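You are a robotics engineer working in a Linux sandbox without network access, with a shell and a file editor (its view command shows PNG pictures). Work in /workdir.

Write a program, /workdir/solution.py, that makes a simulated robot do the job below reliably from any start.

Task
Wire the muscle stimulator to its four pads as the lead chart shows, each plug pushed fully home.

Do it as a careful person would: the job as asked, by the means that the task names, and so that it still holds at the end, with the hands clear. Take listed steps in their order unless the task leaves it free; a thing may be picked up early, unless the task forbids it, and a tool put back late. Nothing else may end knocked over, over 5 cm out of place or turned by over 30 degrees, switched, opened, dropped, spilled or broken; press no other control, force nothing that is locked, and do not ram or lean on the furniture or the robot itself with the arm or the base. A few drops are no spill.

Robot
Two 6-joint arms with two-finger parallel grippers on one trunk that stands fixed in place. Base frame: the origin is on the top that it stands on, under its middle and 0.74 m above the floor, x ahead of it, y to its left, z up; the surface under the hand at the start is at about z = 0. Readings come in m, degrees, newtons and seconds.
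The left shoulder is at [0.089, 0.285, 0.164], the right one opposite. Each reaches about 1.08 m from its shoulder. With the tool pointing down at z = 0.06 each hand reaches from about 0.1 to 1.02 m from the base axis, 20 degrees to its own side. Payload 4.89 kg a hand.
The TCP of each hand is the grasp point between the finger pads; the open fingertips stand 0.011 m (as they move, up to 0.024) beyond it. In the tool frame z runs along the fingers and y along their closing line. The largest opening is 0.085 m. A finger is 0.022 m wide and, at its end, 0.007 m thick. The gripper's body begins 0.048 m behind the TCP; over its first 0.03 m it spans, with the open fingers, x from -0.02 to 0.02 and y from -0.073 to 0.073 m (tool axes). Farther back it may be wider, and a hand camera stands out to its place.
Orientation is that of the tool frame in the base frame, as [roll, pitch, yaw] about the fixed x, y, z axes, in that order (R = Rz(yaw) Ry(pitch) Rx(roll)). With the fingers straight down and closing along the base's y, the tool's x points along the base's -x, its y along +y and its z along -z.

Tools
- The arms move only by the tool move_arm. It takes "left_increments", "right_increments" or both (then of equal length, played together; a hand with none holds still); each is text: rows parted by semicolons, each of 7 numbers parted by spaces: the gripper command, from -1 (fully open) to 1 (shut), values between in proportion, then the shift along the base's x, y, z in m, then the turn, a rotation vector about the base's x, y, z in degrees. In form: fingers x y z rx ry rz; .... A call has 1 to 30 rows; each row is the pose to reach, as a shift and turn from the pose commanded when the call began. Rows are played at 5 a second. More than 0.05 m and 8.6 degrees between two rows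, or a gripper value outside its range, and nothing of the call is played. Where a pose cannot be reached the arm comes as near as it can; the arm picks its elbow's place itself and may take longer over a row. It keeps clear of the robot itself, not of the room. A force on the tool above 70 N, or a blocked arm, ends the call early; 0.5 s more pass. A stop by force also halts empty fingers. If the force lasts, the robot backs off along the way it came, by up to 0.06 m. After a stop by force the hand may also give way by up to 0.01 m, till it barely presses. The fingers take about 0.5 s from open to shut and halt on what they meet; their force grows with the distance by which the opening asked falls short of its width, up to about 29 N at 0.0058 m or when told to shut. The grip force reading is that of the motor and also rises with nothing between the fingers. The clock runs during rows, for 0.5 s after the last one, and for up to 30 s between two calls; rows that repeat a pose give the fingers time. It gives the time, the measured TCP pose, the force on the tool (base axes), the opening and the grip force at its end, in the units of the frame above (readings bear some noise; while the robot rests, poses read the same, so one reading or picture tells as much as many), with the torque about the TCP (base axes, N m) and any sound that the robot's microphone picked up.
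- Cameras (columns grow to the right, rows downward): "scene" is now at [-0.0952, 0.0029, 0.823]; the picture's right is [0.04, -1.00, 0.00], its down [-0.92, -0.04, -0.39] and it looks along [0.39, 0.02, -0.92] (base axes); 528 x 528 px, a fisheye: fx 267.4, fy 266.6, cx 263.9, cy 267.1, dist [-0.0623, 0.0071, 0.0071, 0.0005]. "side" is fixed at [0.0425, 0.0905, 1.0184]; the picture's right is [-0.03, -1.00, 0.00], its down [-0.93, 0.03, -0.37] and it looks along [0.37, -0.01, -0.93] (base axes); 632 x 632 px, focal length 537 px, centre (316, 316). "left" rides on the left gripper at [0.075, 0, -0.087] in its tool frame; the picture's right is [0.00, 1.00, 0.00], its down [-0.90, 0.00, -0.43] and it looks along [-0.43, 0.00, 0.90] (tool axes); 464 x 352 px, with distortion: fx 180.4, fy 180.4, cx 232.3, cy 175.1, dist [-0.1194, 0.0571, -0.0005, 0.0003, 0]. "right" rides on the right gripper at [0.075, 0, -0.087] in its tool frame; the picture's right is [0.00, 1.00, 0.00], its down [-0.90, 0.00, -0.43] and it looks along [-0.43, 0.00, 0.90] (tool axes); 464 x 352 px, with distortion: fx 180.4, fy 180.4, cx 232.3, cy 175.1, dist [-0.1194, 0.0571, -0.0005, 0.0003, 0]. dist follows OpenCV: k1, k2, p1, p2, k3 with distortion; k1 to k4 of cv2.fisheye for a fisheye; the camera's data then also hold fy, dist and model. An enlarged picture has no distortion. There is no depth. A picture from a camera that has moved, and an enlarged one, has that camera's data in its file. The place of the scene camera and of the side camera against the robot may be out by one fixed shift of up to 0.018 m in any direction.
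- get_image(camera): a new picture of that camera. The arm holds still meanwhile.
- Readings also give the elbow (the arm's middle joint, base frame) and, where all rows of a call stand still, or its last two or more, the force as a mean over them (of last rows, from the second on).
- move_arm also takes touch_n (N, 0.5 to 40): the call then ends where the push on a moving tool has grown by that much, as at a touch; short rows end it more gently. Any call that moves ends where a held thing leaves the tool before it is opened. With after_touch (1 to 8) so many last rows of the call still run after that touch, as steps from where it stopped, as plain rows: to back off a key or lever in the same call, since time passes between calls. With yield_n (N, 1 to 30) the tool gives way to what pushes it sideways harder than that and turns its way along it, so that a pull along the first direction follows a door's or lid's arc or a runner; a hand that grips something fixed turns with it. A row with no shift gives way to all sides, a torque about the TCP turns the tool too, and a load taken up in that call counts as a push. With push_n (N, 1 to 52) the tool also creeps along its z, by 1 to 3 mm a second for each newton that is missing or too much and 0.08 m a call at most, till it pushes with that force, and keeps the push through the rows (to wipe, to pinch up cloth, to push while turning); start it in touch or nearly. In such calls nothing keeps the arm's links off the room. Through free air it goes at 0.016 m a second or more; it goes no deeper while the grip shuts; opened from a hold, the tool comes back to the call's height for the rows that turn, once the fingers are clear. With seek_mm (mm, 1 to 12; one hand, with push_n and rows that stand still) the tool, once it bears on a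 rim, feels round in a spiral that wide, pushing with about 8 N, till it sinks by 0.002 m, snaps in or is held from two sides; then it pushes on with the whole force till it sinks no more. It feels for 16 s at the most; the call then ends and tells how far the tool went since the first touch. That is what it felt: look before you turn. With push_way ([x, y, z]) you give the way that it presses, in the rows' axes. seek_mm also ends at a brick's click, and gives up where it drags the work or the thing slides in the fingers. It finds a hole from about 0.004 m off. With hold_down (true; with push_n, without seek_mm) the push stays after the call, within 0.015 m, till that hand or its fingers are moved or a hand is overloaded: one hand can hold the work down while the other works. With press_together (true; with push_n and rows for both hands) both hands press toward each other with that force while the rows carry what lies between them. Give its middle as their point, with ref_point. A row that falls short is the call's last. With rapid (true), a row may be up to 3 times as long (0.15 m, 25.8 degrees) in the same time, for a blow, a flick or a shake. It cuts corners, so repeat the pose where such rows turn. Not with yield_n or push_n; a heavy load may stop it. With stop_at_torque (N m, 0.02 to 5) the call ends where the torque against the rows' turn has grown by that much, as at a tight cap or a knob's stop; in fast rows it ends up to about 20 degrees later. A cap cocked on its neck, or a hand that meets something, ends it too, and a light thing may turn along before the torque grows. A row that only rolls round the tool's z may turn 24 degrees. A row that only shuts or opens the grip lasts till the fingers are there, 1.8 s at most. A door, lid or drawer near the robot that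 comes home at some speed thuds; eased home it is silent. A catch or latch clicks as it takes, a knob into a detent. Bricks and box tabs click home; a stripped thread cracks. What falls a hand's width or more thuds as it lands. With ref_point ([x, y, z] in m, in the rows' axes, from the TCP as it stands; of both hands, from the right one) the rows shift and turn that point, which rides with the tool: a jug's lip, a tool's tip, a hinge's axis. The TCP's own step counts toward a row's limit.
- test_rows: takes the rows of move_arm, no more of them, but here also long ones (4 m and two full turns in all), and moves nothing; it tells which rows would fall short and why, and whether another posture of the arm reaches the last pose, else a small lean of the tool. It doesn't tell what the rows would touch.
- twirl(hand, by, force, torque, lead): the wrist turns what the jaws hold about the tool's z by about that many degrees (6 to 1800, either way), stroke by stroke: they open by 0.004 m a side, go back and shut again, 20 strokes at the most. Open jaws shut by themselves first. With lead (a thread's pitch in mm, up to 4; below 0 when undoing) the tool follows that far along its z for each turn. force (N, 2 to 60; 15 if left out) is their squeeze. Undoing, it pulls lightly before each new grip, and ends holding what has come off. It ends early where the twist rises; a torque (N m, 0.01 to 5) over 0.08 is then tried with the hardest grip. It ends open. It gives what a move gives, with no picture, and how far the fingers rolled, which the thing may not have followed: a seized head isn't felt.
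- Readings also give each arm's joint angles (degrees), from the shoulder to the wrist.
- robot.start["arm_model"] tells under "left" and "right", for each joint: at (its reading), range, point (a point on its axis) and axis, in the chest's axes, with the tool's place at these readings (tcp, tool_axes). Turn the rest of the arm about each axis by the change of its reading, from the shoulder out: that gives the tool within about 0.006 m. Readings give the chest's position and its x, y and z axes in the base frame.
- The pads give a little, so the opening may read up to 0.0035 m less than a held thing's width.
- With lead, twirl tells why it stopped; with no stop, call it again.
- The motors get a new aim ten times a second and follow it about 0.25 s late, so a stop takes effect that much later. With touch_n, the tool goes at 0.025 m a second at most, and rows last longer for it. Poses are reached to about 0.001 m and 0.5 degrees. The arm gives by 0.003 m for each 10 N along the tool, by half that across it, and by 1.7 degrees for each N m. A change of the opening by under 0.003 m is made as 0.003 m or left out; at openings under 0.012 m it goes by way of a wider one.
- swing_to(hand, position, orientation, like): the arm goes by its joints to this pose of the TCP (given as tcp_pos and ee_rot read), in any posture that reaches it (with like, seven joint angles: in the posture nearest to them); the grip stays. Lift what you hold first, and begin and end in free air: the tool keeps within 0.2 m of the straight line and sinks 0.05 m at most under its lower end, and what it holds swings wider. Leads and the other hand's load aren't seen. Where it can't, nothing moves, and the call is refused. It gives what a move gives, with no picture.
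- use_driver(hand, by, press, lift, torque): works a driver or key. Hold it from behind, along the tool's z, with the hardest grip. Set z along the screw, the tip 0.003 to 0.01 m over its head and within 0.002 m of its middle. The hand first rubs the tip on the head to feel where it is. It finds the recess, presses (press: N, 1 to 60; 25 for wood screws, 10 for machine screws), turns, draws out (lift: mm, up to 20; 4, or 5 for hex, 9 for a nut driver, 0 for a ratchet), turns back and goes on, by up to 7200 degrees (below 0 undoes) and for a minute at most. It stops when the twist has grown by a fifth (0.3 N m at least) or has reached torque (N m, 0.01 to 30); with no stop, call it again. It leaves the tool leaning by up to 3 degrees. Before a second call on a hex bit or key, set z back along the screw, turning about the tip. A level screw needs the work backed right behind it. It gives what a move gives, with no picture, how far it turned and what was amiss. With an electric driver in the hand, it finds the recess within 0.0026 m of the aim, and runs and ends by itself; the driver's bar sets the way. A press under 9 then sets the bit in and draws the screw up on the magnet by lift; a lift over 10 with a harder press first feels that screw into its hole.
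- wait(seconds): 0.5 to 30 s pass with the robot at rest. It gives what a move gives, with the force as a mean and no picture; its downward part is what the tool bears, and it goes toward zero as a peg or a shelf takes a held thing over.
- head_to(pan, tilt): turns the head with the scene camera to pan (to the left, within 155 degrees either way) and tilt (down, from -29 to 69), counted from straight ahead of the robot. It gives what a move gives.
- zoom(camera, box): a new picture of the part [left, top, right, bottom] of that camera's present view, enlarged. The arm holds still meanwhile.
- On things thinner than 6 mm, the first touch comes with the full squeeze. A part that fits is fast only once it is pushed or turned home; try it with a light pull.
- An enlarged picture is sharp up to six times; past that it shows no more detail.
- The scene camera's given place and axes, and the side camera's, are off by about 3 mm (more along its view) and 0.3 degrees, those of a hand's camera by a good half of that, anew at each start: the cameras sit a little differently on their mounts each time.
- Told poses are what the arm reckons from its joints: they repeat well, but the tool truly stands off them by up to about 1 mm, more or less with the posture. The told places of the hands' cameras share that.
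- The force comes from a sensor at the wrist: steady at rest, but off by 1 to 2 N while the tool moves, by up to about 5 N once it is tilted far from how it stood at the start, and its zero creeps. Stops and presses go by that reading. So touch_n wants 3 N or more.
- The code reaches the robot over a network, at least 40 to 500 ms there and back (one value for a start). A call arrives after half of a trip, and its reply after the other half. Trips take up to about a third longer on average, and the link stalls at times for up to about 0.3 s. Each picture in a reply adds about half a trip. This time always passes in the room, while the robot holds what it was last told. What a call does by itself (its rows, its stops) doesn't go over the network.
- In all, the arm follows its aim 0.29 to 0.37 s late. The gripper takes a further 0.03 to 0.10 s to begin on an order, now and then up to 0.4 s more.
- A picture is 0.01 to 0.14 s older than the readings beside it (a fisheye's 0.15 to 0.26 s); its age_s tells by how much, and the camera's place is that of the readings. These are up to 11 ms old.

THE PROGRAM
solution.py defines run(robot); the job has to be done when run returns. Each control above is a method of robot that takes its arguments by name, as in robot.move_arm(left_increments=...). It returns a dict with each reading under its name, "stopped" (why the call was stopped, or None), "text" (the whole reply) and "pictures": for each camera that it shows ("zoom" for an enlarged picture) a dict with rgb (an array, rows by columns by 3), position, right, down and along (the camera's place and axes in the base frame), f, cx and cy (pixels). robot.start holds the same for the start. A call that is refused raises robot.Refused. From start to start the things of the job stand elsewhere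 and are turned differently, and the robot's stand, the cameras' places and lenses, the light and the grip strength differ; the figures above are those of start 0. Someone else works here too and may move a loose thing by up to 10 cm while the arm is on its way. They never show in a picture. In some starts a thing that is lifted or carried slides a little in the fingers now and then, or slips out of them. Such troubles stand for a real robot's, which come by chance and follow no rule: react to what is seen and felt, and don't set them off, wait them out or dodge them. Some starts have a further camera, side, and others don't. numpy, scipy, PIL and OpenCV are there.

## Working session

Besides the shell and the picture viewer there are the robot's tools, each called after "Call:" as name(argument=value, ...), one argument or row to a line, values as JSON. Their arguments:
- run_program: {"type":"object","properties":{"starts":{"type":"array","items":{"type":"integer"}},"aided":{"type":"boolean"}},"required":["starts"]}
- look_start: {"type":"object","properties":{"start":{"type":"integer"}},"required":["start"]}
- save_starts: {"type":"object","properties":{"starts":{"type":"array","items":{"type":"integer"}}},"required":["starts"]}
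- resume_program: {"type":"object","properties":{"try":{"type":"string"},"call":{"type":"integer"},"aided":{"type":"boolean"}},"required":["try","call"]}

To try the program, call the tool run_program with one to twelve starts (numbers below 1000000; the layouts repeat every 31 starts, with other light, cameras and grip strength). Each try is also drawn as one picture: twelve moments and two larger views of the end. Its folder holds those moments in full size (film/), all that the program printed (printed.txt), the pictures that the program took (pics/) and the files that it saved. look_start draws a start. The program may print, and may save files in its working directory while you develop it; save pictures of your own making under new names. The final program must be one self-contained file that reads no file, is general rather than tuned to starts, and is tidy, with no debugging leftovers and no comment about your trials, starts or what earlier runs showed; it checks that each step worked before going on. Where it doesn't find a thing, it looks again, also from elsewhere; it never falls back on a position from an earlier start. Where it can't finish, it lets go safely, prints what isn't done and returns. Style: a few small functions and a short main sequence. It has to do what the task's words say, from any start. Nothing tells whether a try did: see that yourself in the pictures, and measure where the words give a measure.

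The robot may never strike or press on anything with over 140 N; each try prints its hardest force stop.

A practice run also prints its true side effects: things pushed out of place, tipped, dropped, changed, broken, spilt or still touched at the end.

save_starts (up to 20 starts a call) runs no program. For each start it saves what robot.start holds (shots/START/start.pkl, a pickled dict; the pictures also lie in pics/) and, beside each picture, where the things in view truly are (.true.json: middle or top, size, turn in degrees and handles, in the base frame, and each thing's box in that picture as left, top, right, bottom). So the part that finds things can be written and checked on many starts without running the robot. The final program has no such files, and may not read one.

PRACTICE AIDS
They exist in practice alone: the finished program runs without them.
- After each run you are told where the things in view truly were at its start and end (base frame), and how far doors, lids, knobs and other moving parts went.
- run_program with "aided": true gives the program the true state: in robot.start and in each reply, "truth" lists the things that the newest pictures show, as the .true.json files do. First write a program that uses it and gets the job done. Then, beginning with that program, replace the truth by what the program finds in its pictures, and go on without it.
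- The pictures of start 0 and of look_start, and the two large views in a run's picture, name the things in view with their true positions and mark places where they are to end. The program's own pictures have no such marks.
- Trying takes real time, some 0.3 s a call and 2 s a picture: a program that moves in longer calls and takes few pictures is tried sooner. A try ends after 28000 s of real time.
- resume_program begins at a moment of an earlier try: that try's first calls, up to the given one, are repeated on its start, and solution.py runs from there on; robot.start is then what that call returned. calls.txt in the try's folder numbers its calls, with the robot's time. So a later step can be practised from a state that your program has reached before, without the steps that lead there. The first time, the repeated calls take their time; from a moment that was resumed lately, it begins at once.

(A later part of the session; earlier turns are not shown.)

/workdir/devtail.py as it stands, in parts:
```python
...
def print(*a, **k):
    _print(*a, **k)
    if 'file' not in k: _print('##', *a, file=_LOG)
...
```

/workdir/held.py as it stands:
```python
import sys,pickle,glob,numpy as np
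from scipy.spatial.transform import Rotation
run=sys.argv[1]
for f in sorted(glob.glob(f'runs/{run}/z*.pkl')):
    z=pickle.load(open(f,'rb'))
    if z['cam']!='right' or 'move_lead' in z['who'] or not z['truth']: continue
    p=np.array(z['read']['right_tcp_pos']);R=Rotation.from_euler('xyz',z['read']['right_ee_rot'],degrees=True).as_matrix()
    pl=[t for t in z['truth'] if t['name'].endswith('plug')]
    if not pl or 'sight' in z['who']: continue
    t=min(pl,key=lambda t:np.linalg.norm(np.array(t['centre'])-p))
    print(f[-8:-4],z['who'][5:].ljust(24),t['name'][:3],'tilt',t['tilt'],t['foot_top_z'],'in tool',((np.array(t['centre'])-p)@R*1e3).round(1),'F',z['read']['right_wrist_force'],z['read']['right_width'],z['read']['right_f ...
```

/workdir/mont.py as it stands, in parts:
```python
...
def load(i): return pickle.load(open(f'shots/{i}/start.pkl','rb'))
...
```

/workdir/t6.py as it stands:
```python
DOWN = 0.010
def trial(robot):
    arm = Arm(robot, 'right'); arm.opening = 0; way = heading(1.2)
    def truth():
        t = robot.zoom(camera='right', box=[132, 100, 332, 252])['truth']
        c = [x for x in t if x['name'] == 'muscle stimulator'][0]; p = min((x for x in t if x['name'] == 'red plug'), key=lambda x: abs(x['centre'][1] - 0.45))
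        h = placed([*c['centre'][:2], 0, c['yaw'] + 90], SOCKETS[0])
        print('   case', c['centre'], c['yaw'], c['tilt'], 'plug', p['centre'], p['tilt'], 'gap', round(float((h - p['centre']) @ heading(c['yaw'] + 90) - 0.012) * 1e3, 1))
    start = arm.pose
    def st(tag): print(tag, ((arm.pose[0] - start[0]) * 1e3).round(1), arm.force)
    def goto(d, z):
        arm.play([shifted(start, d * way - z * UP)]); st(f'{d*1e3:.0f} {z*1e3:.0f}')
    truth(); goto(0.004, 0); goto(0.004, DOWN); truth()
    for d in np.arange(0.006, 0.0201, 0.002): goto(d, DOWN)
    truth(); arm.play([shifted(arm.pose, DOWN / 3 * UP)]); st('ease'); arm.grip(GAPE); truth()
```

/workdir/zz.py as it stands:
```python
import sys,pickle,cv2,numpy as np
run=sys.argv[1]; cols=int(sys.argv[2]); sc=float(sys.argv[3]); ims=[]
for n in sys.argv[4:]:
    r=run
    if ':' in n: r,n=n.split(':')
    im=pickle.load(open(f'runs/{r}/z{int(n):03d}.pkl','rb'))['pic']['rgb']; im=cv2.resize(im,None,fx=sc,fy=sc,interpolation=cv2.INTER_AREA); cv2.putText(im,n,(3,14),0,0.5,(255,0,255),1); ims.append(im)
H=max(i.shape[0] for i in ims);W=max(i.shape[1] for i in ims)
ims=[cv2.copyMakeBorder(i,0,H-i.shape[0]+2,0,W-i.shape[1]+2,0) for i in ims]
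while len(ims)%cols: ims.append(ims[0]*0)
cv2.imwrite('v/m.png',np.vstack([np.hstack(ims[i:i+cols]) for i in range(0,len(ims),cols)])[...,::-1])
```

```bash
cd /workdir && grep "work\|##\|seat\|peck\|pushed\|resid\|landing\|pinch\|look_over<survey" runs/021_start0/log.txt | awk '/look_over/{n++; if(n%3!=1) next} {print}' | cut -c1-150; ls runs/021_start0/film
```

```text
12 z006 look<look_over<survey scene real 38
    ('work', 'red', 'pad', 'plug_in', array([  0.21 ,  -0.155,   0.   , 170.   ]), ('right', 48))
    ('peck', (0, 0), 0.2, (array([-0.0059, -0.0022,  0.0245]), array([0.6422, 0.    , 0.7666])))
    ('peck', (0, 1.6), 5.3, (array([-0.0059, -0.0022,  0.0245]), array([0.6422, 0.    , 0.7666])))
    ('pushed', 10.0, -24.4)
    ('resid', array([-3.5336, -0.1066,  2.747 ]))
42 z016 look<look_over<survey scene real 188
45 z019 look<check_seats<survey scene real 195
    ('seat', 'red', 0.63, 6.3)
    ('work', 'red', 'pad', 'push_again', array([0.1654, 0.1389, 0.028 ]), '')
    ('pushed', 13.6, -14.2)
    ('resid', array([-0.8139,  0.4658,  0.1091]))
61 z023 look<look_over<survey scene real 259
64 z026 look<check_seats<survey scene real 266
    ('seat', 'red', 0.65, 0.8)
    ('work', 'red', 'output', 'plug_in', array([  0.186 ,  -0.1925,   0.    , 260.    ]), ('right', 7))
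    ('peck', (0, 0), 6.6, (array([ 0.0074, -0.0018,  0.0221]), array([0.9939, 0.    , 0.1102])))
    ('pushed', 14.4, -16.4)
    ('resid', array([ 0.4   , -0.6683,  0.0151]))
96 z034 look<look_over<survey scene real 452
99 z037 look<check_seats<survey scene real 458
    ('seat', 'red', 0.66, 0.3)
100 z038 look<check_seats<survey scene real 460
    ('seat', 'red', 0.74, -0.5)
    ('work', 'blue', 'pad', 'plug_in', array([  0.2385,  -0.2375,   0.    , 220.    ]), ('right', 48))
    ('peck', (0, 0), 7.2, (array([-0.0053, -0.0024,  0.024 ]), array([ 0.6572, -0.    ,  0.7538])))
    ('pushed', 14.7, -16.3)
    ('resid', array([ 0.6672,  0.1774, -0.1637]))
124 z046 look<look_over<survey scene real 551
127 z049 look<check_seats<survey scene real 558
    ('seat', 'red', 0.67, 0.3)
    ('seat', 'blue', 0.71, 0.8)
128 z050 look<check_seats<survey scene real 559
    ('seat', 'red', 0.75, -0.5)
    ('work', 'blue', 'output', 'plug_in', array([  0.2625,  -0.2945,   0.    , 250.    ]), ('right', 16))
    ('peck', (0, 0), 0.2, (array([ 0.0058, -0.002 ,  0.0241]), array([0.9678, 0.    , 0.2519])))
    ('peck', (0, 1.6), 0.1, (array([ 0.0058, -0.002 ,  0.0241]), array([0.9678, 0.    , 0.2519])))
    ('peck', (0, -1.6), 6.5, (array([ 0.0058, -0.002 ,  0.0241]), array([0.9678, 0.    , 0.2519])))
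    ('pushed', 13.8, -16.9)
    ('resid', array([-0.1915, -2.7562, -1.3632]))
166 z058 look<look_over<survey scene real 787
169 z061 look<check_seats<survey scene real 793
    ('seat', 'red', 0.67, 0.3)
    ('seat', 'blue', 0.76, 0.5)
170 z062 look<check_seats<survey scene real 795
    ('seat', 'red', 0.75, -0.2)
    ('seat', 'blue', 0.88, 4.8)
    ('work', 'blue', 'output', 'push_again', array([0.325 , 0.2201, 0.036 ]), '')
    ('pushed', 14.7, -12.9)
    ('resid', array([ 0.7246, -0.6638, -0.0087]))
193 z066 look<look_over<survey scene real 887
196 z069 look<check_seats<survey scene real 893
    ('seat', 'red', 0.66, 0.3)
    ('seat', 'blue', 0.75, 0.5)
197 z070 look<check_seats<survey scene real 895
    ('seat', 'red', 0.75, -0.2)
    ('seat', 'blue', 0.91, -0.5)
    ('pinch', 'left', array([ 0.435 ,  0.3715,  0.    , 60.    ]), 0, 0.25)
    ('landing', (array([ 0.12, -0.18,  0.  ,  0.  ]), 90))
    ('work', 'yellow', 'pad', 'move_lead', array([ 0.435 ,  0.3715,  0.    , 60.    ]), '')
213 z072 look<look_over<survey scene real 1063
216 z075 look<check_seats<survey scene real 1075
    ('seat', 'red', 0.67, 0.0)
    ('seat', 'blue', 0.75, 0.5)
217 z076 look<check_seats<survey scene real 1078
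    ('seat', 'red', 0.77, -0.2)
    ('seat', 'blue', 0.91, -0.5)
    ('work', 'yellow', 'pad', 'plug_in', array([  0.126 ,  -0.1625,   0.    , 180.    ]), ('right', 48))
    ('peck', (0, 0), 7.4, (array([-0.0048, -0.0022,  0.0247]), array([ 0.641 , -0.    ,  0.7675])))
    ('pushed', 12.1, -22.3)
    ('resid', array([-1.9181,  0.2375,  0.9873]))
241 z084 look<look_over<survey scene real 1266
244 z087 look<check_seats<survey scene real 1278
    ('seat', 'red', 0.7, 0.3)
    ('seat', 'blue', 0.56, 0.5)
    ('seat', 'yellow', 0.68, 4.5)
245 z088 look<check_seats<survey scene real 1282
    ('seat', 'red', 0.77, -0.2)
    ('seat', 'blue', 0.91, -0.5)
    ('work', 'yellow', 'pad', 'push_again', array([0.1607, 0.049 , 0.028 ]), '')
    ('pushed', 14.0, -16.8)
    ('resid', array([-0.0176,  0.1003,  0.2154]))
261 z092 look<look_over<survey scene real 1405
264 z095 look<check_seats<survey scene real 1418
    ('seat', 'red', 0.7, 0.3)
    ('seat', 'blue', 0.76, 0.3)
    ('seat', 'yellow', 0.64, 0.3)
265 z096 look<check_seats<survey scene real 1422
    ('seat', 'red', 0.77, -0.2)
    ('seat', 'blue', 0.91, -0.5)
    ('work', 'yellow', 'output', 'plug_in', array([  0.165,  -0.23 ,   0.   , 250.   ]), ('left', 7))
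    ('peck', (0, 0), 6.8, (array([ 0.0079, -0.0002,  0.0198]), array([0.9936, 0.    , 0.1126])))
    ('pushed', 15.2, -15.3)
    ('resid', array([1.1206, 0.644 , 1.5858]))
300 z104 look<look_over<survey scene real 1813
303 z107 look<check_seats<survey scene real 1826
    ('seat', 'red', 0.71, 0.3)
    ('seat', 'blue', 0.76, 0.0)
    ('seat', 'yellow', 0.63, 0.3)
304 z108 look<check_seats<survey scene real 1830
    ('seat', 'red', 0.76, -0.2)
    ('seat', 'blue', 0.68, -0.5)
    ('seat', 'yellow', 0.91, -0.5)
    ('pinch', 'left', array([ 0.5565,  0.481 ,  0.    , 70.    ]), 0, 0.23012659559468576)
    ('landing', (array([  0.16,  -0.1 ,   0.  , -15.  ]), 90))
    ('work', 'green', 'pad', 'move_lead', array([ 0.5565,  0.481 ,  0.    , 70.    ]), '')
321 z110 look<look_over<survey scene real 2068
324 z113 look<check_seats<survey scene real 2081
    ('seat', 'red', 0.71, 0.0)
    ('seat', 'blue', 0.75, 0.3)
    ('seat', 'yellow', 0.63, 0.3)
325 z114 look<check_seats<survey scene real 2085
    ('seat', 'red', 0.76, -0.2)
    ('seat', 'blue', 0.68, -0.5)
    ('seat', 'yellow', 0.91, -0.5)
    ('pinch', 'right', array([  0.4335,  -0.134 ,   0.    , 160.    ]), 0, 0.2187378568058122)
    ('landing', (array([  0.12,  -0.1 ,   0.  , -15.  ]), 90))
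    ('work', 'green', 'pad', 'move_lead', array([  0.4335,  -0.134 ,   0.    , 160.    ]), '')
341 z116 look<look_over<survey scene real 2253
344 z119 look<check_seats<survey scene real 2265
    ('seat', 'red', 0.71, 0.3)
    ('seat', 'blue', 0.76, 0.3)
    ('seat', 'yellow', 0.63, 0.5)
345 z120 look<check_seats<survey scene real 2268
    ('seat', 'red', 0.77, -0.2)
    ('seat', 'blue', 0.68, -0.5)
    ('seat', 'yellow', 0.9, -0.5)
    ('work', 'green', 'pad', 'plug_in', array([  0.195 ,  -0.0755,   0.    , 170.    ]), ('right', 48))
    ('peck', (0, 0), 7.0, (array([-0.005 , -0.0023,  0.0245]), array([0.6525, 0.    , 0.7578])))
    ('pushed', 14.3, -16.5)
    ('resid', array([0.2906, 0.0097, 0.125 ]))
371 z128 look<look_over<survey scene real 2488
374 z131 look<check_seats<survey scene real 2502
    ('seat', 'red', 0.71, 0.3)
    ('seat', 'blue', 0.78, 0.5)
    ('seat', 'yellow', 0.63, 0.5)
    ('seat', 'green', 0.62, 1.5)
375 z132 look<check_seats<survey scene real 2506
    ('seat', 'red', 0.8, -0.2)
    ('seat', 'blue', 0.65, -0.7)
    ('seat', 'yellow', 0.81, -0.5)
    ('work', 'green', 'output', 'plug_in', array([  0.1605,  -0.1205,   0.    , 220.    ]), ('right', 7))
## green lead: the right arm did not get there: stopped in row 1 (left hand): the held thing left the tool; the commanded pose is now the measured one
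406 z139 look<look_over<survey scene real 2877
409 z142 look<check_seats<survey scene real 2891
    ('seat', 'red', 0.71, 0.3)
    ('seat', 'blue', 0.78, 0.3)
    ('seat', 'yellow', 0.64, 0.5)
    ('seat', 'green', 0.68, 0.5)
410 z143 look<check_seats<survey scene real 2895
    ('seat', 'red', 0.8, -0.2)
    ('seat', 'blue', 0.66, -0.7)
    ('seat', 'yellow', 0.81, -0.5)
    ('work', 'green', 'output', 'plug_in', array([  0.162,  -0.119,   0.   , 240.   ]), ('right', 7))
    ('peck', (0, 0), 6.4, (array([ 0.007 , -0.0012,  0.0228]), array([ 0.9938, -0.    ,  0.1112])))
    ('pushed', 14.3, -14.9)
    ('resid', array([0.3161, 0.3078, 1.77  ]))
442 z151 look<look_over<survey scene real 3247
445 z154 look<check_seats<survey scene real 3263
    ('seat', 'red', 0.72, 0.3)
    ('seat', 'blue', 0.78, 0.3)
    ('seat', 'yellow', 0.64, 0.5)
    ('seat', 'green', 0.68, 0.3)
446 z155 look<check_seats<survey scene real 3268
    ('seat', 'red', 0.8, -0.5)
    ('seat', 'blue', 0.52, 13.5)
    ('seat', 'yellow', 0.8, -0.5)
    ('seat', 'green', 0.91, -0.7)
    ('work', 'blue', 'output', 'push_again', array([0.327 , 0.2201, 0.036 ]), '')
    ('pushed', 12.1, -19.1)
    ('resid', array([-1.6324, -4.1747,  1.5609]))
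469 z159 look<look_over<survey scene real 3586
472 z162 look<check_seats<survey scene real 3600
    ('seat', 'red', 0.7, 0.3)
    ('seat', 'blue', 0.77, 0.3)
    ('seat', 'yellow', 0.65, 0.3)
    ('seat', 'green', 0.64, 2.0)
473 z163 look<check_seats<survey scene real 3604
    ('seat', 'red', 0.75, -0.5)
    ('seat', 'blue', 0.7, -0.7)
    ('seat', 'yellow', 0.8, -0.2)
    ('seat', 'green', 0.9, -0.5)
    ('work', 'green', 'pad', 'push_again', array([0.2393, 0.135 , 0.028 ]), '')
    ('pushed', 12.1, -20.9)
    ('resid', array([-1.8493, -0.2554,  0.0978]))
489 z167 look<look_over<survey scene real 3761
492 z170 look<check_seats<survey scene real 3775
    ('seat', 'red', 0.7, 0.3)
    ('seat', 'blue', 0.78, 0.3)
    ('seat', 'yellow', 0.64, 0.3)
    ('seat', 'green', 0.67, 1.0)
493 z171 look<check_seats<survey scene real 3779
    ('seat', 'red', 0.74, -0.5)
    ('seat', 'blue', 0.79, -0.7)
    ('seat', 'yellow', 0.82, -0.2)
    ('seat', 'green', 0.9, -0.5)
00_0s.png
01_34s.png
02_74s.png
03_118s.png
04_171s.png
05_240s.png
06_302s.png
07_414s.png
08_581s.png
09_720s.png
10_844s.png
11_952s.png
```

```bash
cd /workdir && python zz.py 021_start0 2 1 168 171 155 163; grep -n "##" -B16 -A22 runs/021_start0/log.txt | grep -v "look<\|('pad'\|('output'\|('flat'\|('plug'" | sed 's/; the commanded.*//; s/the force on the tool changed by as much as was asked/TOUCH/' | cut -c1-190
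```

```text
619-384 t743 travel<carry<plug_in r [0.2413 0.1157 0.3561] [-179, -6, -7] F [0.2, -0.4, 0.4] w 0.0118 28.6 
620-385 t746 travel<carry<plug_in r [0.3472 0.1321 0.1968] [180, -6, 6] F [0.3, 0.0, 0.9] w 0.0118 28.9 
624-387 t748 take_aim<plug_in<take_step r [0.3139 0.1229 0.1232] [-180, -6, 7] F [0.9, 0.0, 0.9] w 0.0118 28.4 
629-390 t751 plug_in<take_step<run r [0.2765 0.1185 0.0555] [180, -6, 7] F [0.6, -0.1, 1.0] w 0.0118 28.8 
630-391 t756 travel<brace<plug_in l [0.4279 0.3491 0.2009] [-170, -7, 105] F [-0.3, -0.6, 0.7] w 0.0042 0.0 
631-392 t758 travel<brace<plug_in l [0.4103 0.2542 0.1704] [-167, -8, 89] F [0.8, 0.0, 1.4] w 0.0042 0.1 
632-393 t760 brace<plug_in<take_step l [0.3966 0.2622 0.1136] [-167, -8, 89] F [0.4, 0.1, 1.7] w 0.0042 0.1 
633-394 t763 brace<plug_in<take_step l [0.3986 0.2619 0.0992] [-167, -7, 89] F [-1.9, 2.3, 30.1] w 0.0 6.4 
634-395 t764 find_hole<plug_in<take_step r [0.2848 0.1194 0.0558] [180, -6, 7] F [0.5, 0.1, 0.4] w 0.0118 29.0 stopped in row 1 (left hand): the held thing left the tool
635:## green lead: the right arm did not get there: stopped in row 1 (left hand): the held thing left the tool
636-396 t766 unbrace<withdraw<take_step l [0.4115 0.2544 0.1521] [-167, -7, 89] F [0.5, 0.0, 0.9] w 0.003 0.1 
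637-397 t771 travel<park<unbrace l [0.0647 0.1197 0.606 ] [179, -2, 101] F [0.2, -0.2, 0.1] w 0.003 0.0 
638-398 t773 travel<park<unbrace l [-0.0398  0.213   0.6722] [180, 0, 100] F [0.9, -0.3, 0.7] w 0.003 0.0 
639-399 t774 withdraw<take_step<run r [0.285  0.1197 0.086 ] [180, -6, 7] F [0.5, -0.1, 0.8] w 0.0118 29.2 
640-400 t779 travel<withdraw<take_step r [ 0.2063 -0.0612  0.0964] [179, -3, -100] F [0.4, 0.6, 1.1] w 0.0122 28.7 
641-401 t782 travel<withdraw<take_step r [ 0.1663 -0.1189  0.0648] [-180, -7, -140] F [0.2, 0.4, 1.2] w 0.0122 28.6 
642-402 t784 withdraw<take_step<run r [ 0.1656 -0.1189  0.0277] [180, -7, -140] F [0.2, 0.1, 1.4] w 0.0122 28.8 
643-403 t786 grip<let_go<withdraw r [ 0.1656 -0.1189  0.0276] [180, -7, -140] F [0.0, 0.2, 1.5] w 0.0255 0.0 
644-404 t787 let_go<withdraw<take_step r [ 0.1696 -0.116   0.1274] [180, -7, -140] F [0.5, -0.1, 0.7] w 0.0258 0.1 
645-405 t792 travel<park<withdraw r [-0.0396 -0.2139  0.6718] [-180, 0, -100] F [0.4, 0.0, 0.9] w 0.0255 0.2 
653-    ('seat', 'red', 0.71, 0.3)
654-    ('seat', 'blue', 0.78, 0.3)
655-    ('seat', 'yellow', 0.64, 0.5)
656-    ('seat', 'green', 0.68, 0.5)
```

View /workdir/v/m.png

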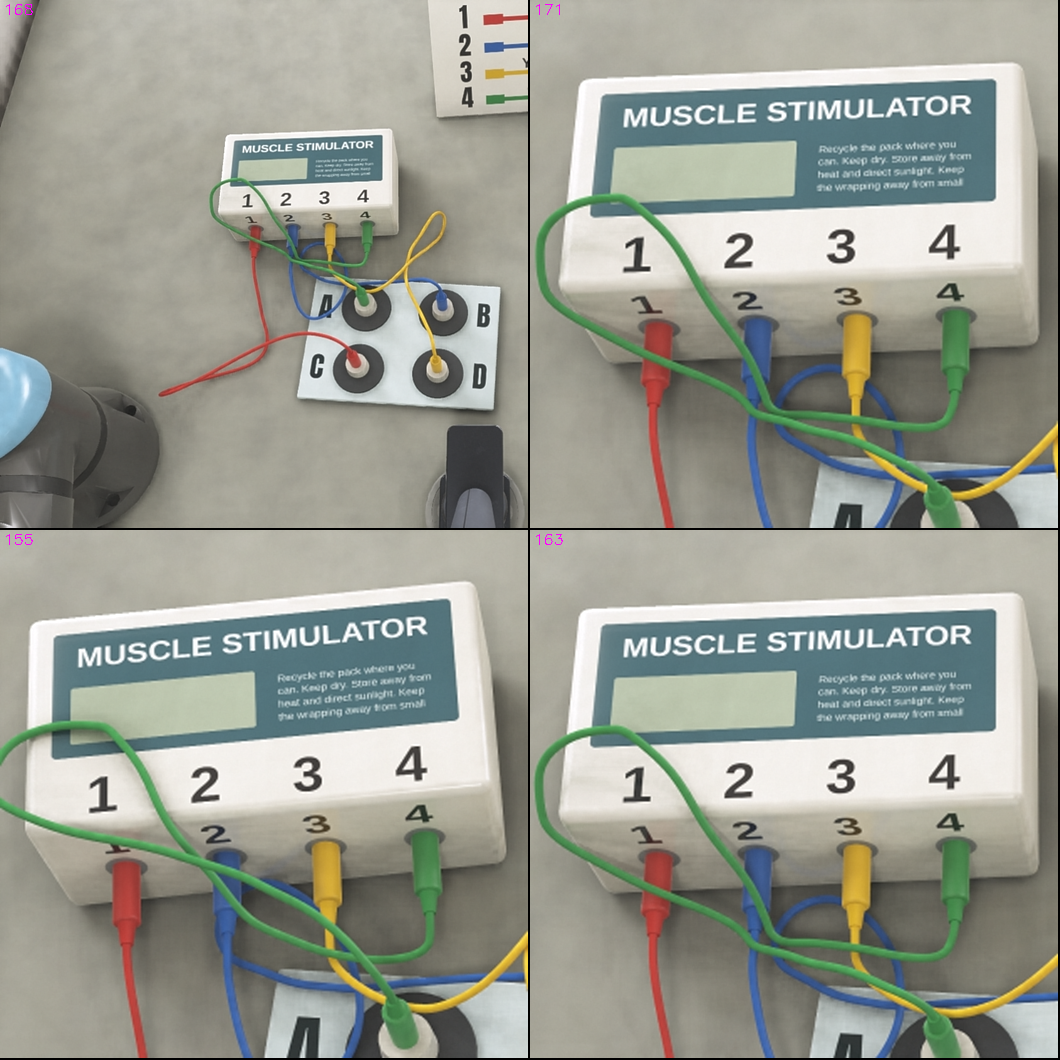

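```bash
cd /workdir && f() { grep -v "look<\|('pad'\|('output'\|('plug'" runs/021_start0/log.txt | sed 's/stopped in row.*hand): //; s/; the commanded.*//; s/the force on the tool changed by as much as was asked/TOUCH/; s/<take_step\|<plug_in\|<run//g' | awk -v a=$1 -v b=$2 '$1+0==a{p=1} p{print} $1+0==b{exit}' | cut -c1-150; }; f 152 160; echo; f 173 186; echo; f 228 238; echo; f 449 463; python held.py 021_start0 | sed -n '1,8p;20,34p' | cut -c1-150; grep -il "click\|sound" runs/*/calls.txt runs/*/printed.txt runs/*/log.txt | head; sed -n '35p' runs/021_start0/calls.txt | cut -c1-300
```

```text
152 t278 find_hole r [0.2739 0.2041 0.055 ] [-180, -15, 8] F [-0.7, -0.4, 0.5] w 0.0122 28.7 TOUCH
    ('peck', (0, 1.6), 0.1, (array([ 0.0058, -0.002 ,  0.0241]), array([0.9678, 0.    , 0.2519])))
153 t279 find_hole r [0.2689 0.2031 0.0546] [180, -15, 8] F [0.5, 0.1, 0.4] w 0.0122 28.6 
154 t280 find_hole r [0.2711 0.2034 0.0575] [180, -15, 8] F [0.1, -0.4, 0.1] w 0.0122 28.6 
155 t283 find_hole r [0.2803 0.2051 0.0591] [-180, -14, 8] F [-3.8, -0.1, 1.4] w 0.0122 29.2 
    ('peck', (0, -1.6), 6.5, (array([ 0.0058, -0.002 ,  0.0241]), array([0.9678, 0.    , 0.2519])))
156 t284 push_home r [0.2876 0.2082 0.0581] [-180, -14, 8] F [-17.4, 2.6, 0.3] w 0.0122 28.5 
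    ('pushed', 13.8, -16.9)
157 t286 push_home r [0.2876 0.2083 0.0581] [-180, -14, 8] F [-0.6, 0.8, -0.4] w 0.0122 28.9 
    ('resid', array([-0.1915, -2.7562, -1.3632]))
    794.7
159 t288 grip<let_go r [0.2876 0.2083 0.0582] [-180, -14, 8] F [0.0, 0.0, 0.0] w 0.0255 0.0 
160 t289 let_go r [0.2776 0.2068 0.1572] [-180, -14, 8] F [0.3, -0.2, -0.2] w 0.0255 0.1 


228 t437 take_aim r [0.1572 0.0265 0.1105] [-180, 40, -90] F [0.5, 0.1, 0.6] w 0.0118 28.7 
    ('flat', np.float64(0.76), array([ 0.1976,  0.0873, -0.0001, -3.3731, -0.0341, -0.102 ]))
231 t439 plug_in r [0.1561 0.0252 0.0837] [-180, 40, -90] F [0.8, 0.4, 0.9] w 0.0118 29.1 
232 t440 find_hole r [0.1561 0.0251 0.0752] [-180, 40, -90] F [0.8, 0.7, 0.9] w 0.0118 28.9 
233 t443 find_hole r [0.1554 0.0259 0.0644] [-180, 40, -90] F [0.0, 0.4, 3.7] w 0.0118 28.6 
    ('peck', (0, 0), 7.4, (array([-0.0048, -0.0022,  0.0247]), array([ 0.641 , -0.    ,  0.7675])))
234 t444 push_home r [0.1554 0.0257 0.0593] [-180, 41, -90] F [0.4, -1.7, 22.3] w 0.0118 29.0 
    ('pushed', 12.1, -22.3)
235 t445 push_home r [0.1554 0.0255 0.0593] [-180, 41, -90] F [1.6, -0.9, 1.9] w 0.0118 28.9 
    ('resid', array([-1.9181,  0.2375,  0.9873]))
    790.1
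237 t447 grip<let_go r [0.1554 0.0255 0.0592] [-180, 41, -90] F [1.0, 0.5, 0.5] w 0.0255 0.1 
238 t449 let_go r [ 0.1549 -0.0008  0.1499] [-180, 41, -90] F [0.5, 0.4, 0.2] w 0.0255 0.1 

z010 pick_plug<plug_in        red tilt 90 [-0.001, 0.013] in tool [-3.3  1.4 24.1] F [-0.1, 1.6, -0.1] 0.0262 0.1
z011 check_hold<pick_plug     red tilt 91 [0.079, 0.093] in tool [-3.3 -0.4 23.8] F [-0.4, 1.6, -0.7] 0.0122 29.0
z012 carry<plug_in            red tilt 5 [0.158, 0.211] in tool [-2.3 -0.1 24.4] F [0.6, 0.6, -0.3] 0.0122 28.7
z013 take_aim<plug_in         red tilt 5 [0.067, 0.12] in tool [-2.8  0.2 24. ] F [0.6, 0.6, 0.1] 0.0122 28.7
z014 check_hold<plug_in       red tilt 5 [0.067, 0.12] in tool [-2.8  0.2 24. ] F [0.6, 0.6, 0.1] 0.0122 28.7
z015 push_home<plug_in        red tilt 4 [0.019, 0.072] in tool [-3.7  0.2 21.7] F [0.3, 0.1, -1.5] 0.0122 29.2
z020 carry<push_again         red tilt 1 [0.02, 0.072] in tool [ 42.2   2.2 166.6] F [0.3, 0.7, 0.6] 0.0255 0.0
z021 take_aim<push_again      red tilt 1 [0.02, 0.072] in tool [27.4  0.6 60.6] F [0.2, 0.4, 0.1] 0.0255 0.0
z044 check_hold<plug_in       blu tilt 4 [0.067, 0.119] in tool [-2.8 -0.6 24.1] F [0.5, 0.4, 0.4] 0.0118 28.8
z045 push_home<plug_in        blu tilt 1 [0.014, 0.066] in tool [-3.8 -0.7 24.4] F [1.1, 1.1, 1.6] 0.0118 28.5
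z052 pick_plug<plug_in        blu tilt 90 [-0.002, 0.014] in tool [ 8.   1.5 23.2] F [-0.2, 0.8, 1.1] 0.0258 0.2
z053 check_hold<pick_plug     blu tilt 90 [0.077, 0.094] in tool [ 7.4 -0.2 23.9] F [0.4, -0.1, -0.3] 0.0122 29.0
z054 carry<plug_in            blu tilt 88 [0.168, 0.185] in tool [ 7.8  0.3 23.6] F [0.9, -0.7, -0.5] 0.0122 28.6
z055 take_aim<plug_in         blu tilt 88 [0.094, 0.112] in tool [ 7.5  0.1 23.6] F [0.8, -0.3, 0.0] 0.0122 29.5
z056 check_hold<plug_in       blu tilt 88 [0.094, 0.112] in tool [ 8.4  0.2 23.8] F [0.8, -0.3, 0.0] 0.0122 29.5
z057 push_home<plug_in        blu tilt 88 [0.028, 0.046] in tool [ 6.2  0.  23.2] F [-0.6, 0.8, -0.4] 0.0122 28.9
z063 carry<push_again         blu tilt 90 [0.028, 0.045] in tool [-76.5  10.1 145.7] F [0.5, -0.1, 0.3] 0.0255 0.1
z064 take_aim<push_again      blu tilt 90 [0.028, 0.045] in tool [-25.4   4.9  84.3] F [0.6, 0.0, 0.4] 0.0255 0.1
z065 push_home<push_again     blu tilt 89 [0.028, 0.045] in tool [ 6.7  0.3 23. ] F [0.0, -0.3, 0.0] 0.0118 28.8
z078 pick_plug<plug_in        yel tilt 90 [-0.001, 0.013] in tool [-2.4  1.2 24.6] F [-0.2, 1.8, 0.4] 0.0255 0.1
z079 check_hold<pick_plug     yel tilt 90 [0.079, 0.093] in tool [-2.6  0.4 24.6] F [0.3, 1.5, -0.1] 0.0122 28.6
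z080 carry<plug_in            yel tilt 2 [0.158, 0.211] in tool [-2.9 -0.4 25.7] F [0.9, 0.2, 0.0] 0.0118 28.4
z081 take_aim<plug_in         yel tilt 2 [0.067, 0.119] in tool [-2.9  0.3 25.3] F [0.5, 0.1, 0.6] 0.0118 28.7
35 58.3 s move_arm
```

```bash
cd /workdir && grep -v "look<\|('pad'\|('output'\|('plug'" runs/018_start11/log.txt | sed 's/stopped in row.*hand): //; s/; the commanded.*//; s/the force on the tool changed by as much as was asked/TOUCH/; s/<take_step\|<plug_in\|<run//g' | grep -A14 "pinch" | cut -c1-150 | tail -34; python - <<'E'
import json,glob
for i in range(21):
    T={}
    for f in glob.glob(f'shots/{i}/**/*.true.json',recursive=True):
        d=json.load(open(f)); d=d if isinstance(d,list) else d.get('things',d)
        for t in d: T[t['name']]=t
    print(i,{k[:6]:(T[k]['centre'],T[k].get('tilt'),T[k]['foot_top_z']) for k in ('muscle stimulator','pad board') if k in T},[(k[0],T[k]['centre'][:2]) for k in T if k.endswith('lead')])
E
```

```text
256 t393 grip<let_go<withdraw r [ 0.3846 -0.1879  0.0271] [180, 20, 60] F [0.6, 1.9, 0.2] w 0.0255 0.0 
257 t394 let_go<withdraw r [ 0.3913 -0.1762  0.1253] [180, 20, 60] F [0.6, 1.4, 0.3] w 0.0255 0.1 
258 t399 travel<park<withdraw r [ 0.1395 -0.0447  0.5157] [-173, 0, -171] F [1.3, 1.1, -0.6] w 0.0255 0.0 
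259 t402 travel<park<withdraw r [-0.0395 -0.2136  0.6718] [180, 0, -100] F [1.3, 0.2, 0.0] w 0.0255 0.1 
    [1890.5, 1830.2]
    ('work', 'green', 'pad', None)
    ('pinch', 'right', array([ 0.39 , -0.191,  0.   , 60.   ]), -20, 0.20194368026754403)
    ('landing', (array([ 0.22, -0.04,  0.  ,  0.  ]), 90))
265 t410 travel<move_lead<work r [ 0.3088 -0.0335  0.331 ] [-170, 8, 131] F [0.9, 1.6, 0.5] w 0.0157 0.2 
266 t413 travel<move_lead<work r [ 0.4045 -0.1659  0.1107] [-180, 20, 60] F [0.8, 1.5, -0.1] w 0.0157 0.1 
268 t414 come_down<move_lead<work r [ 0.3847 -0.1855  0.0455] [-180, 20, 60] F [0.5, 1.7, -0.1] w 0.0157 0.1 
269 t416 come_down<move_lead<work r [ 0.3831 -0.1888  0.0283] [-180, 20, 60] F [0.8, 1.7, 2.4] w 0.0157 0.2 TOUCH
## green lead: something lies in the way of the fingers
270 t418 grip<let_go<withdraw r [ 0.3831 -0.1888  0.0282] [-180, 20, 60] F [0.8, 1.7, 0.4] w 0.0255 0.0 
271 t419 let_go<withdraw r [ 0.3901 -0.1763  0.1253] [-180, 20, 60] F [1.0, 1.6, -0.2] w 0.0255 0.1 
272 t424 travel<park<withdraw r [ 0.1394 -0.0452  0.5154] [-173, 0, -171] F [0.4, 0.3, -0.5] w 0.0255 0.0 
273 t427 travel<park<withdraw r [-0.0397 -0.2139  0.6718] [180, 0, -100] F [1.0, 0.7, -0.5] w 0.0255 0.0 
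    [1890.5, 1830.2]
    ('work', 'green', 'pad', None)
    ('pinch', 'right', array([ 0.3975, -0.1655,  0.    , 80.    ]), 0, 0.18721177847560777)
    ('landing', (array([ 0.24, -0.04,  0.  ,  0.  ]), 90))
279 t434 travel<move_lead<work r [ 0.3511 -0.0572  0.2666] [-180, 0, 127] F [1.1, 0.7, 0.4] w 0.0157 0.1 
280 t436 travel<move_lead<work r [ 0.3975 -0.1655  0.113 ] [180, 0, 80] F [0.7, 0.6, -0.3] w 0.0157 0.0 
282 t438 come_down<move_lead<work r [ 0.3948 -0.1594  0.0444] [180, 0, 77] F [0.7, 0.4, 0.4] w 0.0157 0.1 
283 t440 come_down<move_lead<work r [ 0.3945 -0.1593  0.0242] [-180, 0, 77] F [1.0, 1.1, 0.7] w 0.0157 0.0 TOUCH
284 t441 grip<take<move_lead r [ 0.3945 -0.1593  0.0241] [-180, 0, 77] F [0.9, 0.7, 0.5] w 0.0028 25.2 
285 t444 move_lead<work r [ 0.3944 -0.1593  0.0743] [-180, 0, 77] F [0.6, -0.2, 0.5] w 0.0028 24.7 
    519.3
287 t448 move_lead<work r [ 0.3969 -0.1647  0.4667] [-180, 0, 80] F [0.6, 0.1, -0.4] w 0.0024 24.9 
288 t450 move_lead<work r [ 0.3976 -0.1657  0.5266] [-180, 0, 80] F [1.2, 0.5, -0.9] w 0.0024 24.9 
    170.3
290 t454 move_lead<work r [ 0.2406 -0.0405  0.2614] [180, 0, 90] F [0.8, 0.6, -0.3] w 0.0024 24.8 
291 t458 move_lead<work r [ 0.4669 -0.0401  0.0292] [-180, 0, 90] F [0.9, 0.0, 0.1] w 0.0024 25.4 
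292 t459 grip<let_go<move_lead r [ 0.4669 -0.0401  0.0292] [-180, 0, 90] F [1.1, -0.1, 0.2] w 0.0157 0.0 
0 {'muscle': ([0.37, 0.195, 0.037], 0, [0.0, 0.074])} [('r', [0.336, -0.224]), ('b', [0.369, -0.201]), ('y', [0.317, 0.358]), ('g', [0.437, 0.442])]
1 {'muscle': ([0.368, 0.42, 0.037], 0, [0.0, 0.074]), 'pad bo': ([0.329, 0.163, 0.014], 0, [0.0, 0.028])} [('r', [0.443, 0.006]), ('b', [0.286, -0.086]), ('y', [0.248, 0.668]), ('g', [0.379, 0.563])]
2 {'muscle': ([0.346, 0.495, 0.038], 0, [0.0, 0.075])} [('r', [0.241, 0.224]), ('b', [0.389, 0.022]), ('y', [0.429, 0.727]), ('g', [0.319, 0.622])]
3 {'muscle': ([0.382, 0.198, 0.037], 0, [0.0, 0.074])} [('r', [0.331, -0.249]), ('b', [0.474, -0.312]), ('y', [0.38, 0.563]), ('g', [0.242, 0.353])]
4 {'muscle': ([0.366, 0.416, 0.037], 0, [0.0, 0.074]), 'pad bo': ([0.179, 0.223, 0.014], 0, [0.0, 0.028])} [('r', [0.443, 0.045]), ('b', [0.268, -0.032]), ('y', [0.252, 0.603]), ('g', [0.349, 0.539])]
5 {'pad bo': ([0.236, 0.157, 0.014], 0, [0.0, 0.028])} [('r', [0.409, -0.076]), ('b', [0.305, -0.141]), ('y', [0.306, 0.641]), ('g', [0.474, 0.59])]
6 {'pad bo': ([0.243, 0.255, 0.014], 0, [0.0, 0.028])} [('r', [0.207, 0.025]), ('b', [0.305, -0.044]), ('y', [0.459, 0.841]), ('g', [0.326, 0.636])]
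7 {'pad bo': ([0.229, 0.149, 0.014], 0, [0.0, 0.028])} [('r', [0.465, 0.011]), ('b', [0.293, -0.109]), ('y', [0.289, 0.583]), ('g', [0.455, 0.596])]
8 {'pad bo': ([0.34, 0.156, 0.015], 0, [0.0, 0.029])} [('r', [0.275, 0.02]), ('b', [0.506, -0.187]), ('y', [0.443, 0.604]), ('g', [0.324, 0.595])]
9 {'muscle': ([0.353, 0.219, 0.037], 0, [0.0, 0.074]), 'pad bo': ([0.265, -0.033, 0.014], 0, [0.0, 0.028])} [('r', [0.369, -0.166]), ('b', [0.509, -0.287]), ('y', [0.479, 0.534]), ('g', [0.316, 0.348])]
10 {'muscle': ([0.371, 0.191, 0.038], 0, [0.0, 0.076]), 'pad bo': ([0.207, -0.01, 0.014], 0, [0.0, 0.028])} [('r', [0.502, -0.214]), ('b', [0.463, -0.289]), ('y', [0.398, 0.402]), ('g', [0.268, 0.283])]
11 {'muscle': ([0.336, 0.394, 0.038], 1, [0.0, 0.077]), 'pad bo': ([0.261, 0.154, 0.014], 0, [0.0, 0.028])} [('r', [0.328, -0.045]), ('b', [0.486, -0.162]), ('y', [0.453, 0.624]), ('g', [0.34, 0.429])]
12 {'pad bo': ([0.322, 0.209, 0.014], 0, [0.0, 0.028])} [('r', [0.328, 0.017]), ('b', [0.494, -0.032]), ('y', [0.397, 0.786]), ('g', [0.372, 0.631])]
13 {'muscle': ([0.361, 0.46, 0.037], 0, [0.0, 0.074]), 'pad bo': ([0.285, 0.228, 0.014], 0, [0.0, 0.028])} [('r', [0.284, 0.053]), ('b', [0.352, 0.022]), ('y', [0.257, 0.631]), ('g', [0.407, 0.706])]
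14 {'muscle': ([0.332, 0.441, 0.038], 0, [0.001, 0.076]), 'pad bo': ([0.272, 0.195, 0.014], 0, [0.0, 0.028])} [('r', [0.239, 0.173]), ('b', [0.401, -0.006]), ('y', [0.278, 0.602]), ('g', [0.289, 0.464])]
15 {'muscle': ([0.362, 0.405, 0.037], 0, [0.0, 0.074]), 'pad bo': ([0.299, 0.154, 0.014], 0, [0.0, 0.028])} [('r', [0.483, -0.08]), ('b', [0.252, -0.068]), ('y', [0.381, 0.745]), ('g', [0.375, 0.57])]
16 {'muscle': ([0.328, 0.389, 0.037], 0, [0.0, 0.074])} [('r', [0.299, 0.023]), ('b', [0.346, -0.136]), ('y', [0.286, 0.632]), ('g', [0.292, 0.54])]
17 {'pad bo': ([0.295, 0.204, 0.015], 0, [0.0, 0.03])} [('r', [0.274, 0.053]), ('b', [0.389, -0.109]), ('y', [0.394, 0.772]), ('g', [0.391, 0.605])]
18 {} [('r', [0.369, 0.107]), ('b', [0.328, -0.097]), ('y', [0.385, 0.761]), ('g', [0.372, 0.539])]
19 {'muscle': ([0.306, 0.354, 0.037], 0, [0.0, 0.074]), 'pad bo': ([0.23, 0.103, 0.014], 0, [0.0, 0.028])} [('r', [0.379, -0.03]), ('b', [0.229, -0.163]), ('y', [0.464, 0.561]), ('g', [0.354, 0.493])]
20 {'pad bo': ([0.253, 0.209, 0.014], 0, [0.0, 0.028])} [('r', [0.214, 0.085]), ('b', [0.287, -0.014]), ('y', [0.218, 0.663]), ('g', [0.42, 0.653])]
```

```bash
cd /workdir && python zz.py 021_start11 3 0.8 7 8 9 11 15 16
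```

```text
(no output)
```

View /workdir/v/m.png

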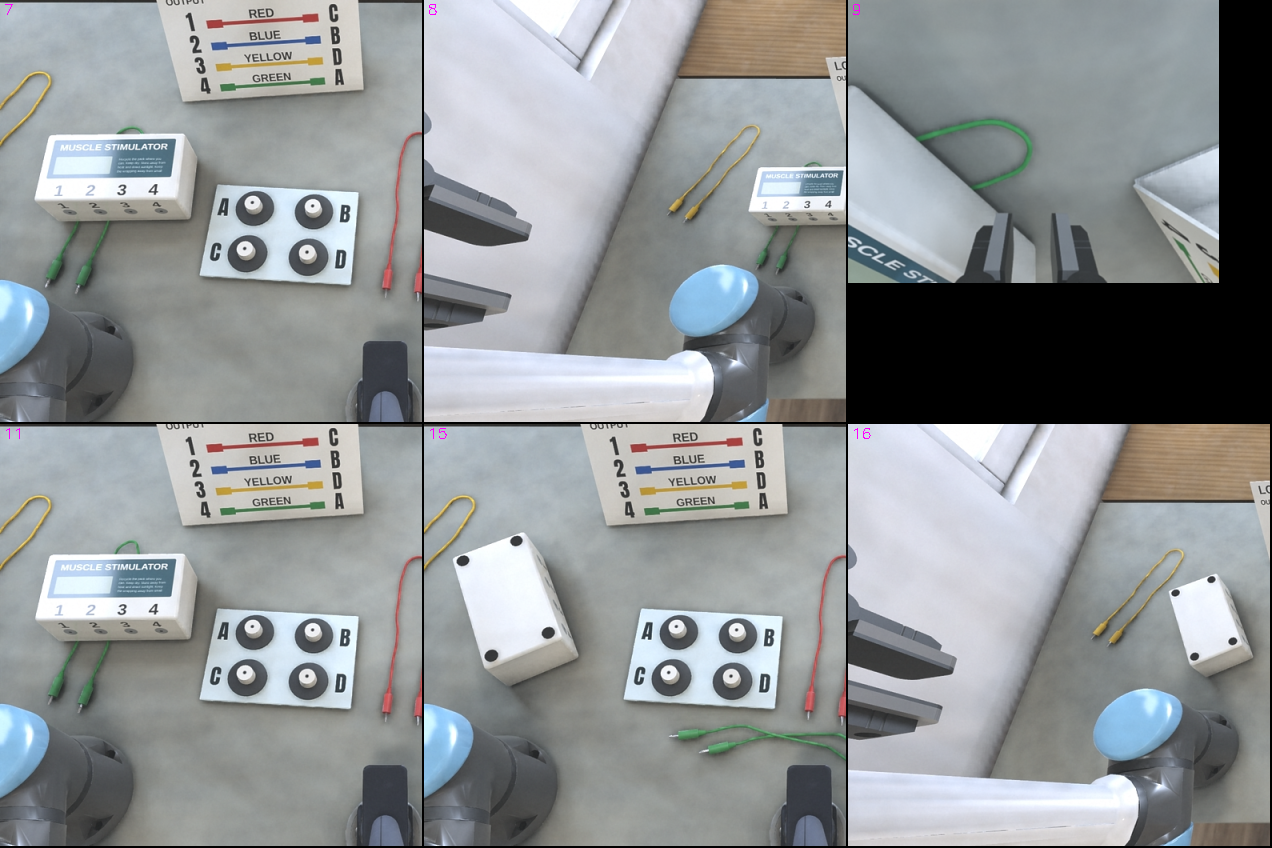

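```bash
cd /workdir && grep -v "look<\|('pad'\|('output'\|('plug'" runs/018_start11/log.txt | sed 's/stopped in row.*hand): //; s/; the commanded.*//; s/the force on the tool changed by as much as was asked/TOUCH/; s/<take_step\|<plug_in\|<run//g' | grep -A13 "'work', 'green', 'pad', None" | head -17| cut -c1-150; python - <<'E'
import json,glob
for i in (2,8,10,11,14,17,18,3,19,4,16,9):
    T={};Pl=[]
    for f in glob.glob(f'shots/{i}/**/*.true.json',recursive=True):
        d=json.load(open(f)); d=d if isinstance(d,list) else d.get('things',d)
        for t in d: T[(t['name'],tuple(t['centre']))]=t
    print(i,[(k[0][:7],t['centre'],t['foot_top_z']) for k,t in T.items() if k[0].endswith('lead') and k[0][0] in 'gr'])
E
grep -n "Stim\|stim" t5.py t6.py | head -5
```

```text
    ('work', 'green', 'pad', None)
    ('pinch', 'left', array([  0.2355,   0.4795,   0.    , 170.    ]), 20, 0.03059411708155671)
    ('landing', (array([ 0.22, -0.04,  0.  ,  0.  ]), 90))
228 t341 travel<move_lead<work l [0.3029 0.4459 0.1639] [179, -18, 164] F [-0.8, -0.4, 1.1] w 0.0157 0.0 
229 t342 travel<move_lead<work l [0.2635 0.4743 0.1104] [-180, -20, 170] F [-1.0, -1.1, 0.5] w 0.0157 0.2 
231 t344 come_down<move_lead<work l [0.2368 0.4713 0.0458] [180, -20, 167] F [-1.0, -0.1, 1.3] w 0.0157 0.1 
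232 t346 come_down<move_lead<work l [0.2335 0.4716 0.0266] [180, -20, 167] F [-1.3, 0.3, 1.5] w 0.0157 0.0 TOUCH
233 t347 grip<take<move_lead l [0.2335 0.4716 0.0273] [180, -20, 167] F [-1.8, -1.4, 2.8] w 0.0035 21.2 
234 t350 move_lead<work l [0.2339 0.4717 0.0761] [180, -20, 167] F [-0.4, -0.1, -1.2] w 0.0032 20.9 
    519.3
236 t354 move_lead<work l [0.2335 0.4791 0.4673] [-180, -20, 170] F [-1.3, 0.1, -0.6] w 0.0032 21.0 
237 t356 move_lead<work l [0.2334 0.4801 0.5459] [180, -20, 170] F [-1.1, -0.3, -0.3] w 0.0032 21.0 
    170.3
239 t361 move_lead<work l [ 0.2199 -0.0154  0.5454] [-179, -1, 94] F [-0.1, 0.6, 0.3] w 0.0032 20.2 
--
    ('work', 'green', 'pad', None)
    ('pinch', 'right', array([ 0.3915, -0.1925,  0.    , 60.    ]), -20, 0.20606855655339573)
t6.py:6:        c = [x for x in t if x['name'] == 'muscle stimulator'][0]; p = min((x for x in t if x['name'] == 'red plug'), key=lambda x: abs(x['centre'][1] - 0.45))Traceback (most recent call last):
  File "<stdin>", line 7, in <module>
KeyError: 'foot_top_z'
```

```bash
cd /workdir && grep "look_over<survey" runs/018_start11/log.txt | tail -3 | head -3; python zz.py 021_start0 3 0.8 35 73 105 018_start11:$(grep "look_over<survey" runs/018_start11/log.txt | tail -2 | head -1 | awk '{print substr($2,2)}') 018_start11:$(grep "look_over<survey" runs/018_start11/log.txt | tail -1 | awk '{print substr($2,2)}') 152; python -c "import mujoco" 2>&1 | tail -1; nproc
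```

```text
324 z131 look<look_over<survey scene real 1157
325 z132 look<look_over<survey scene real 1158
326 z133 look<look_over<survey scene real 1159
2
```

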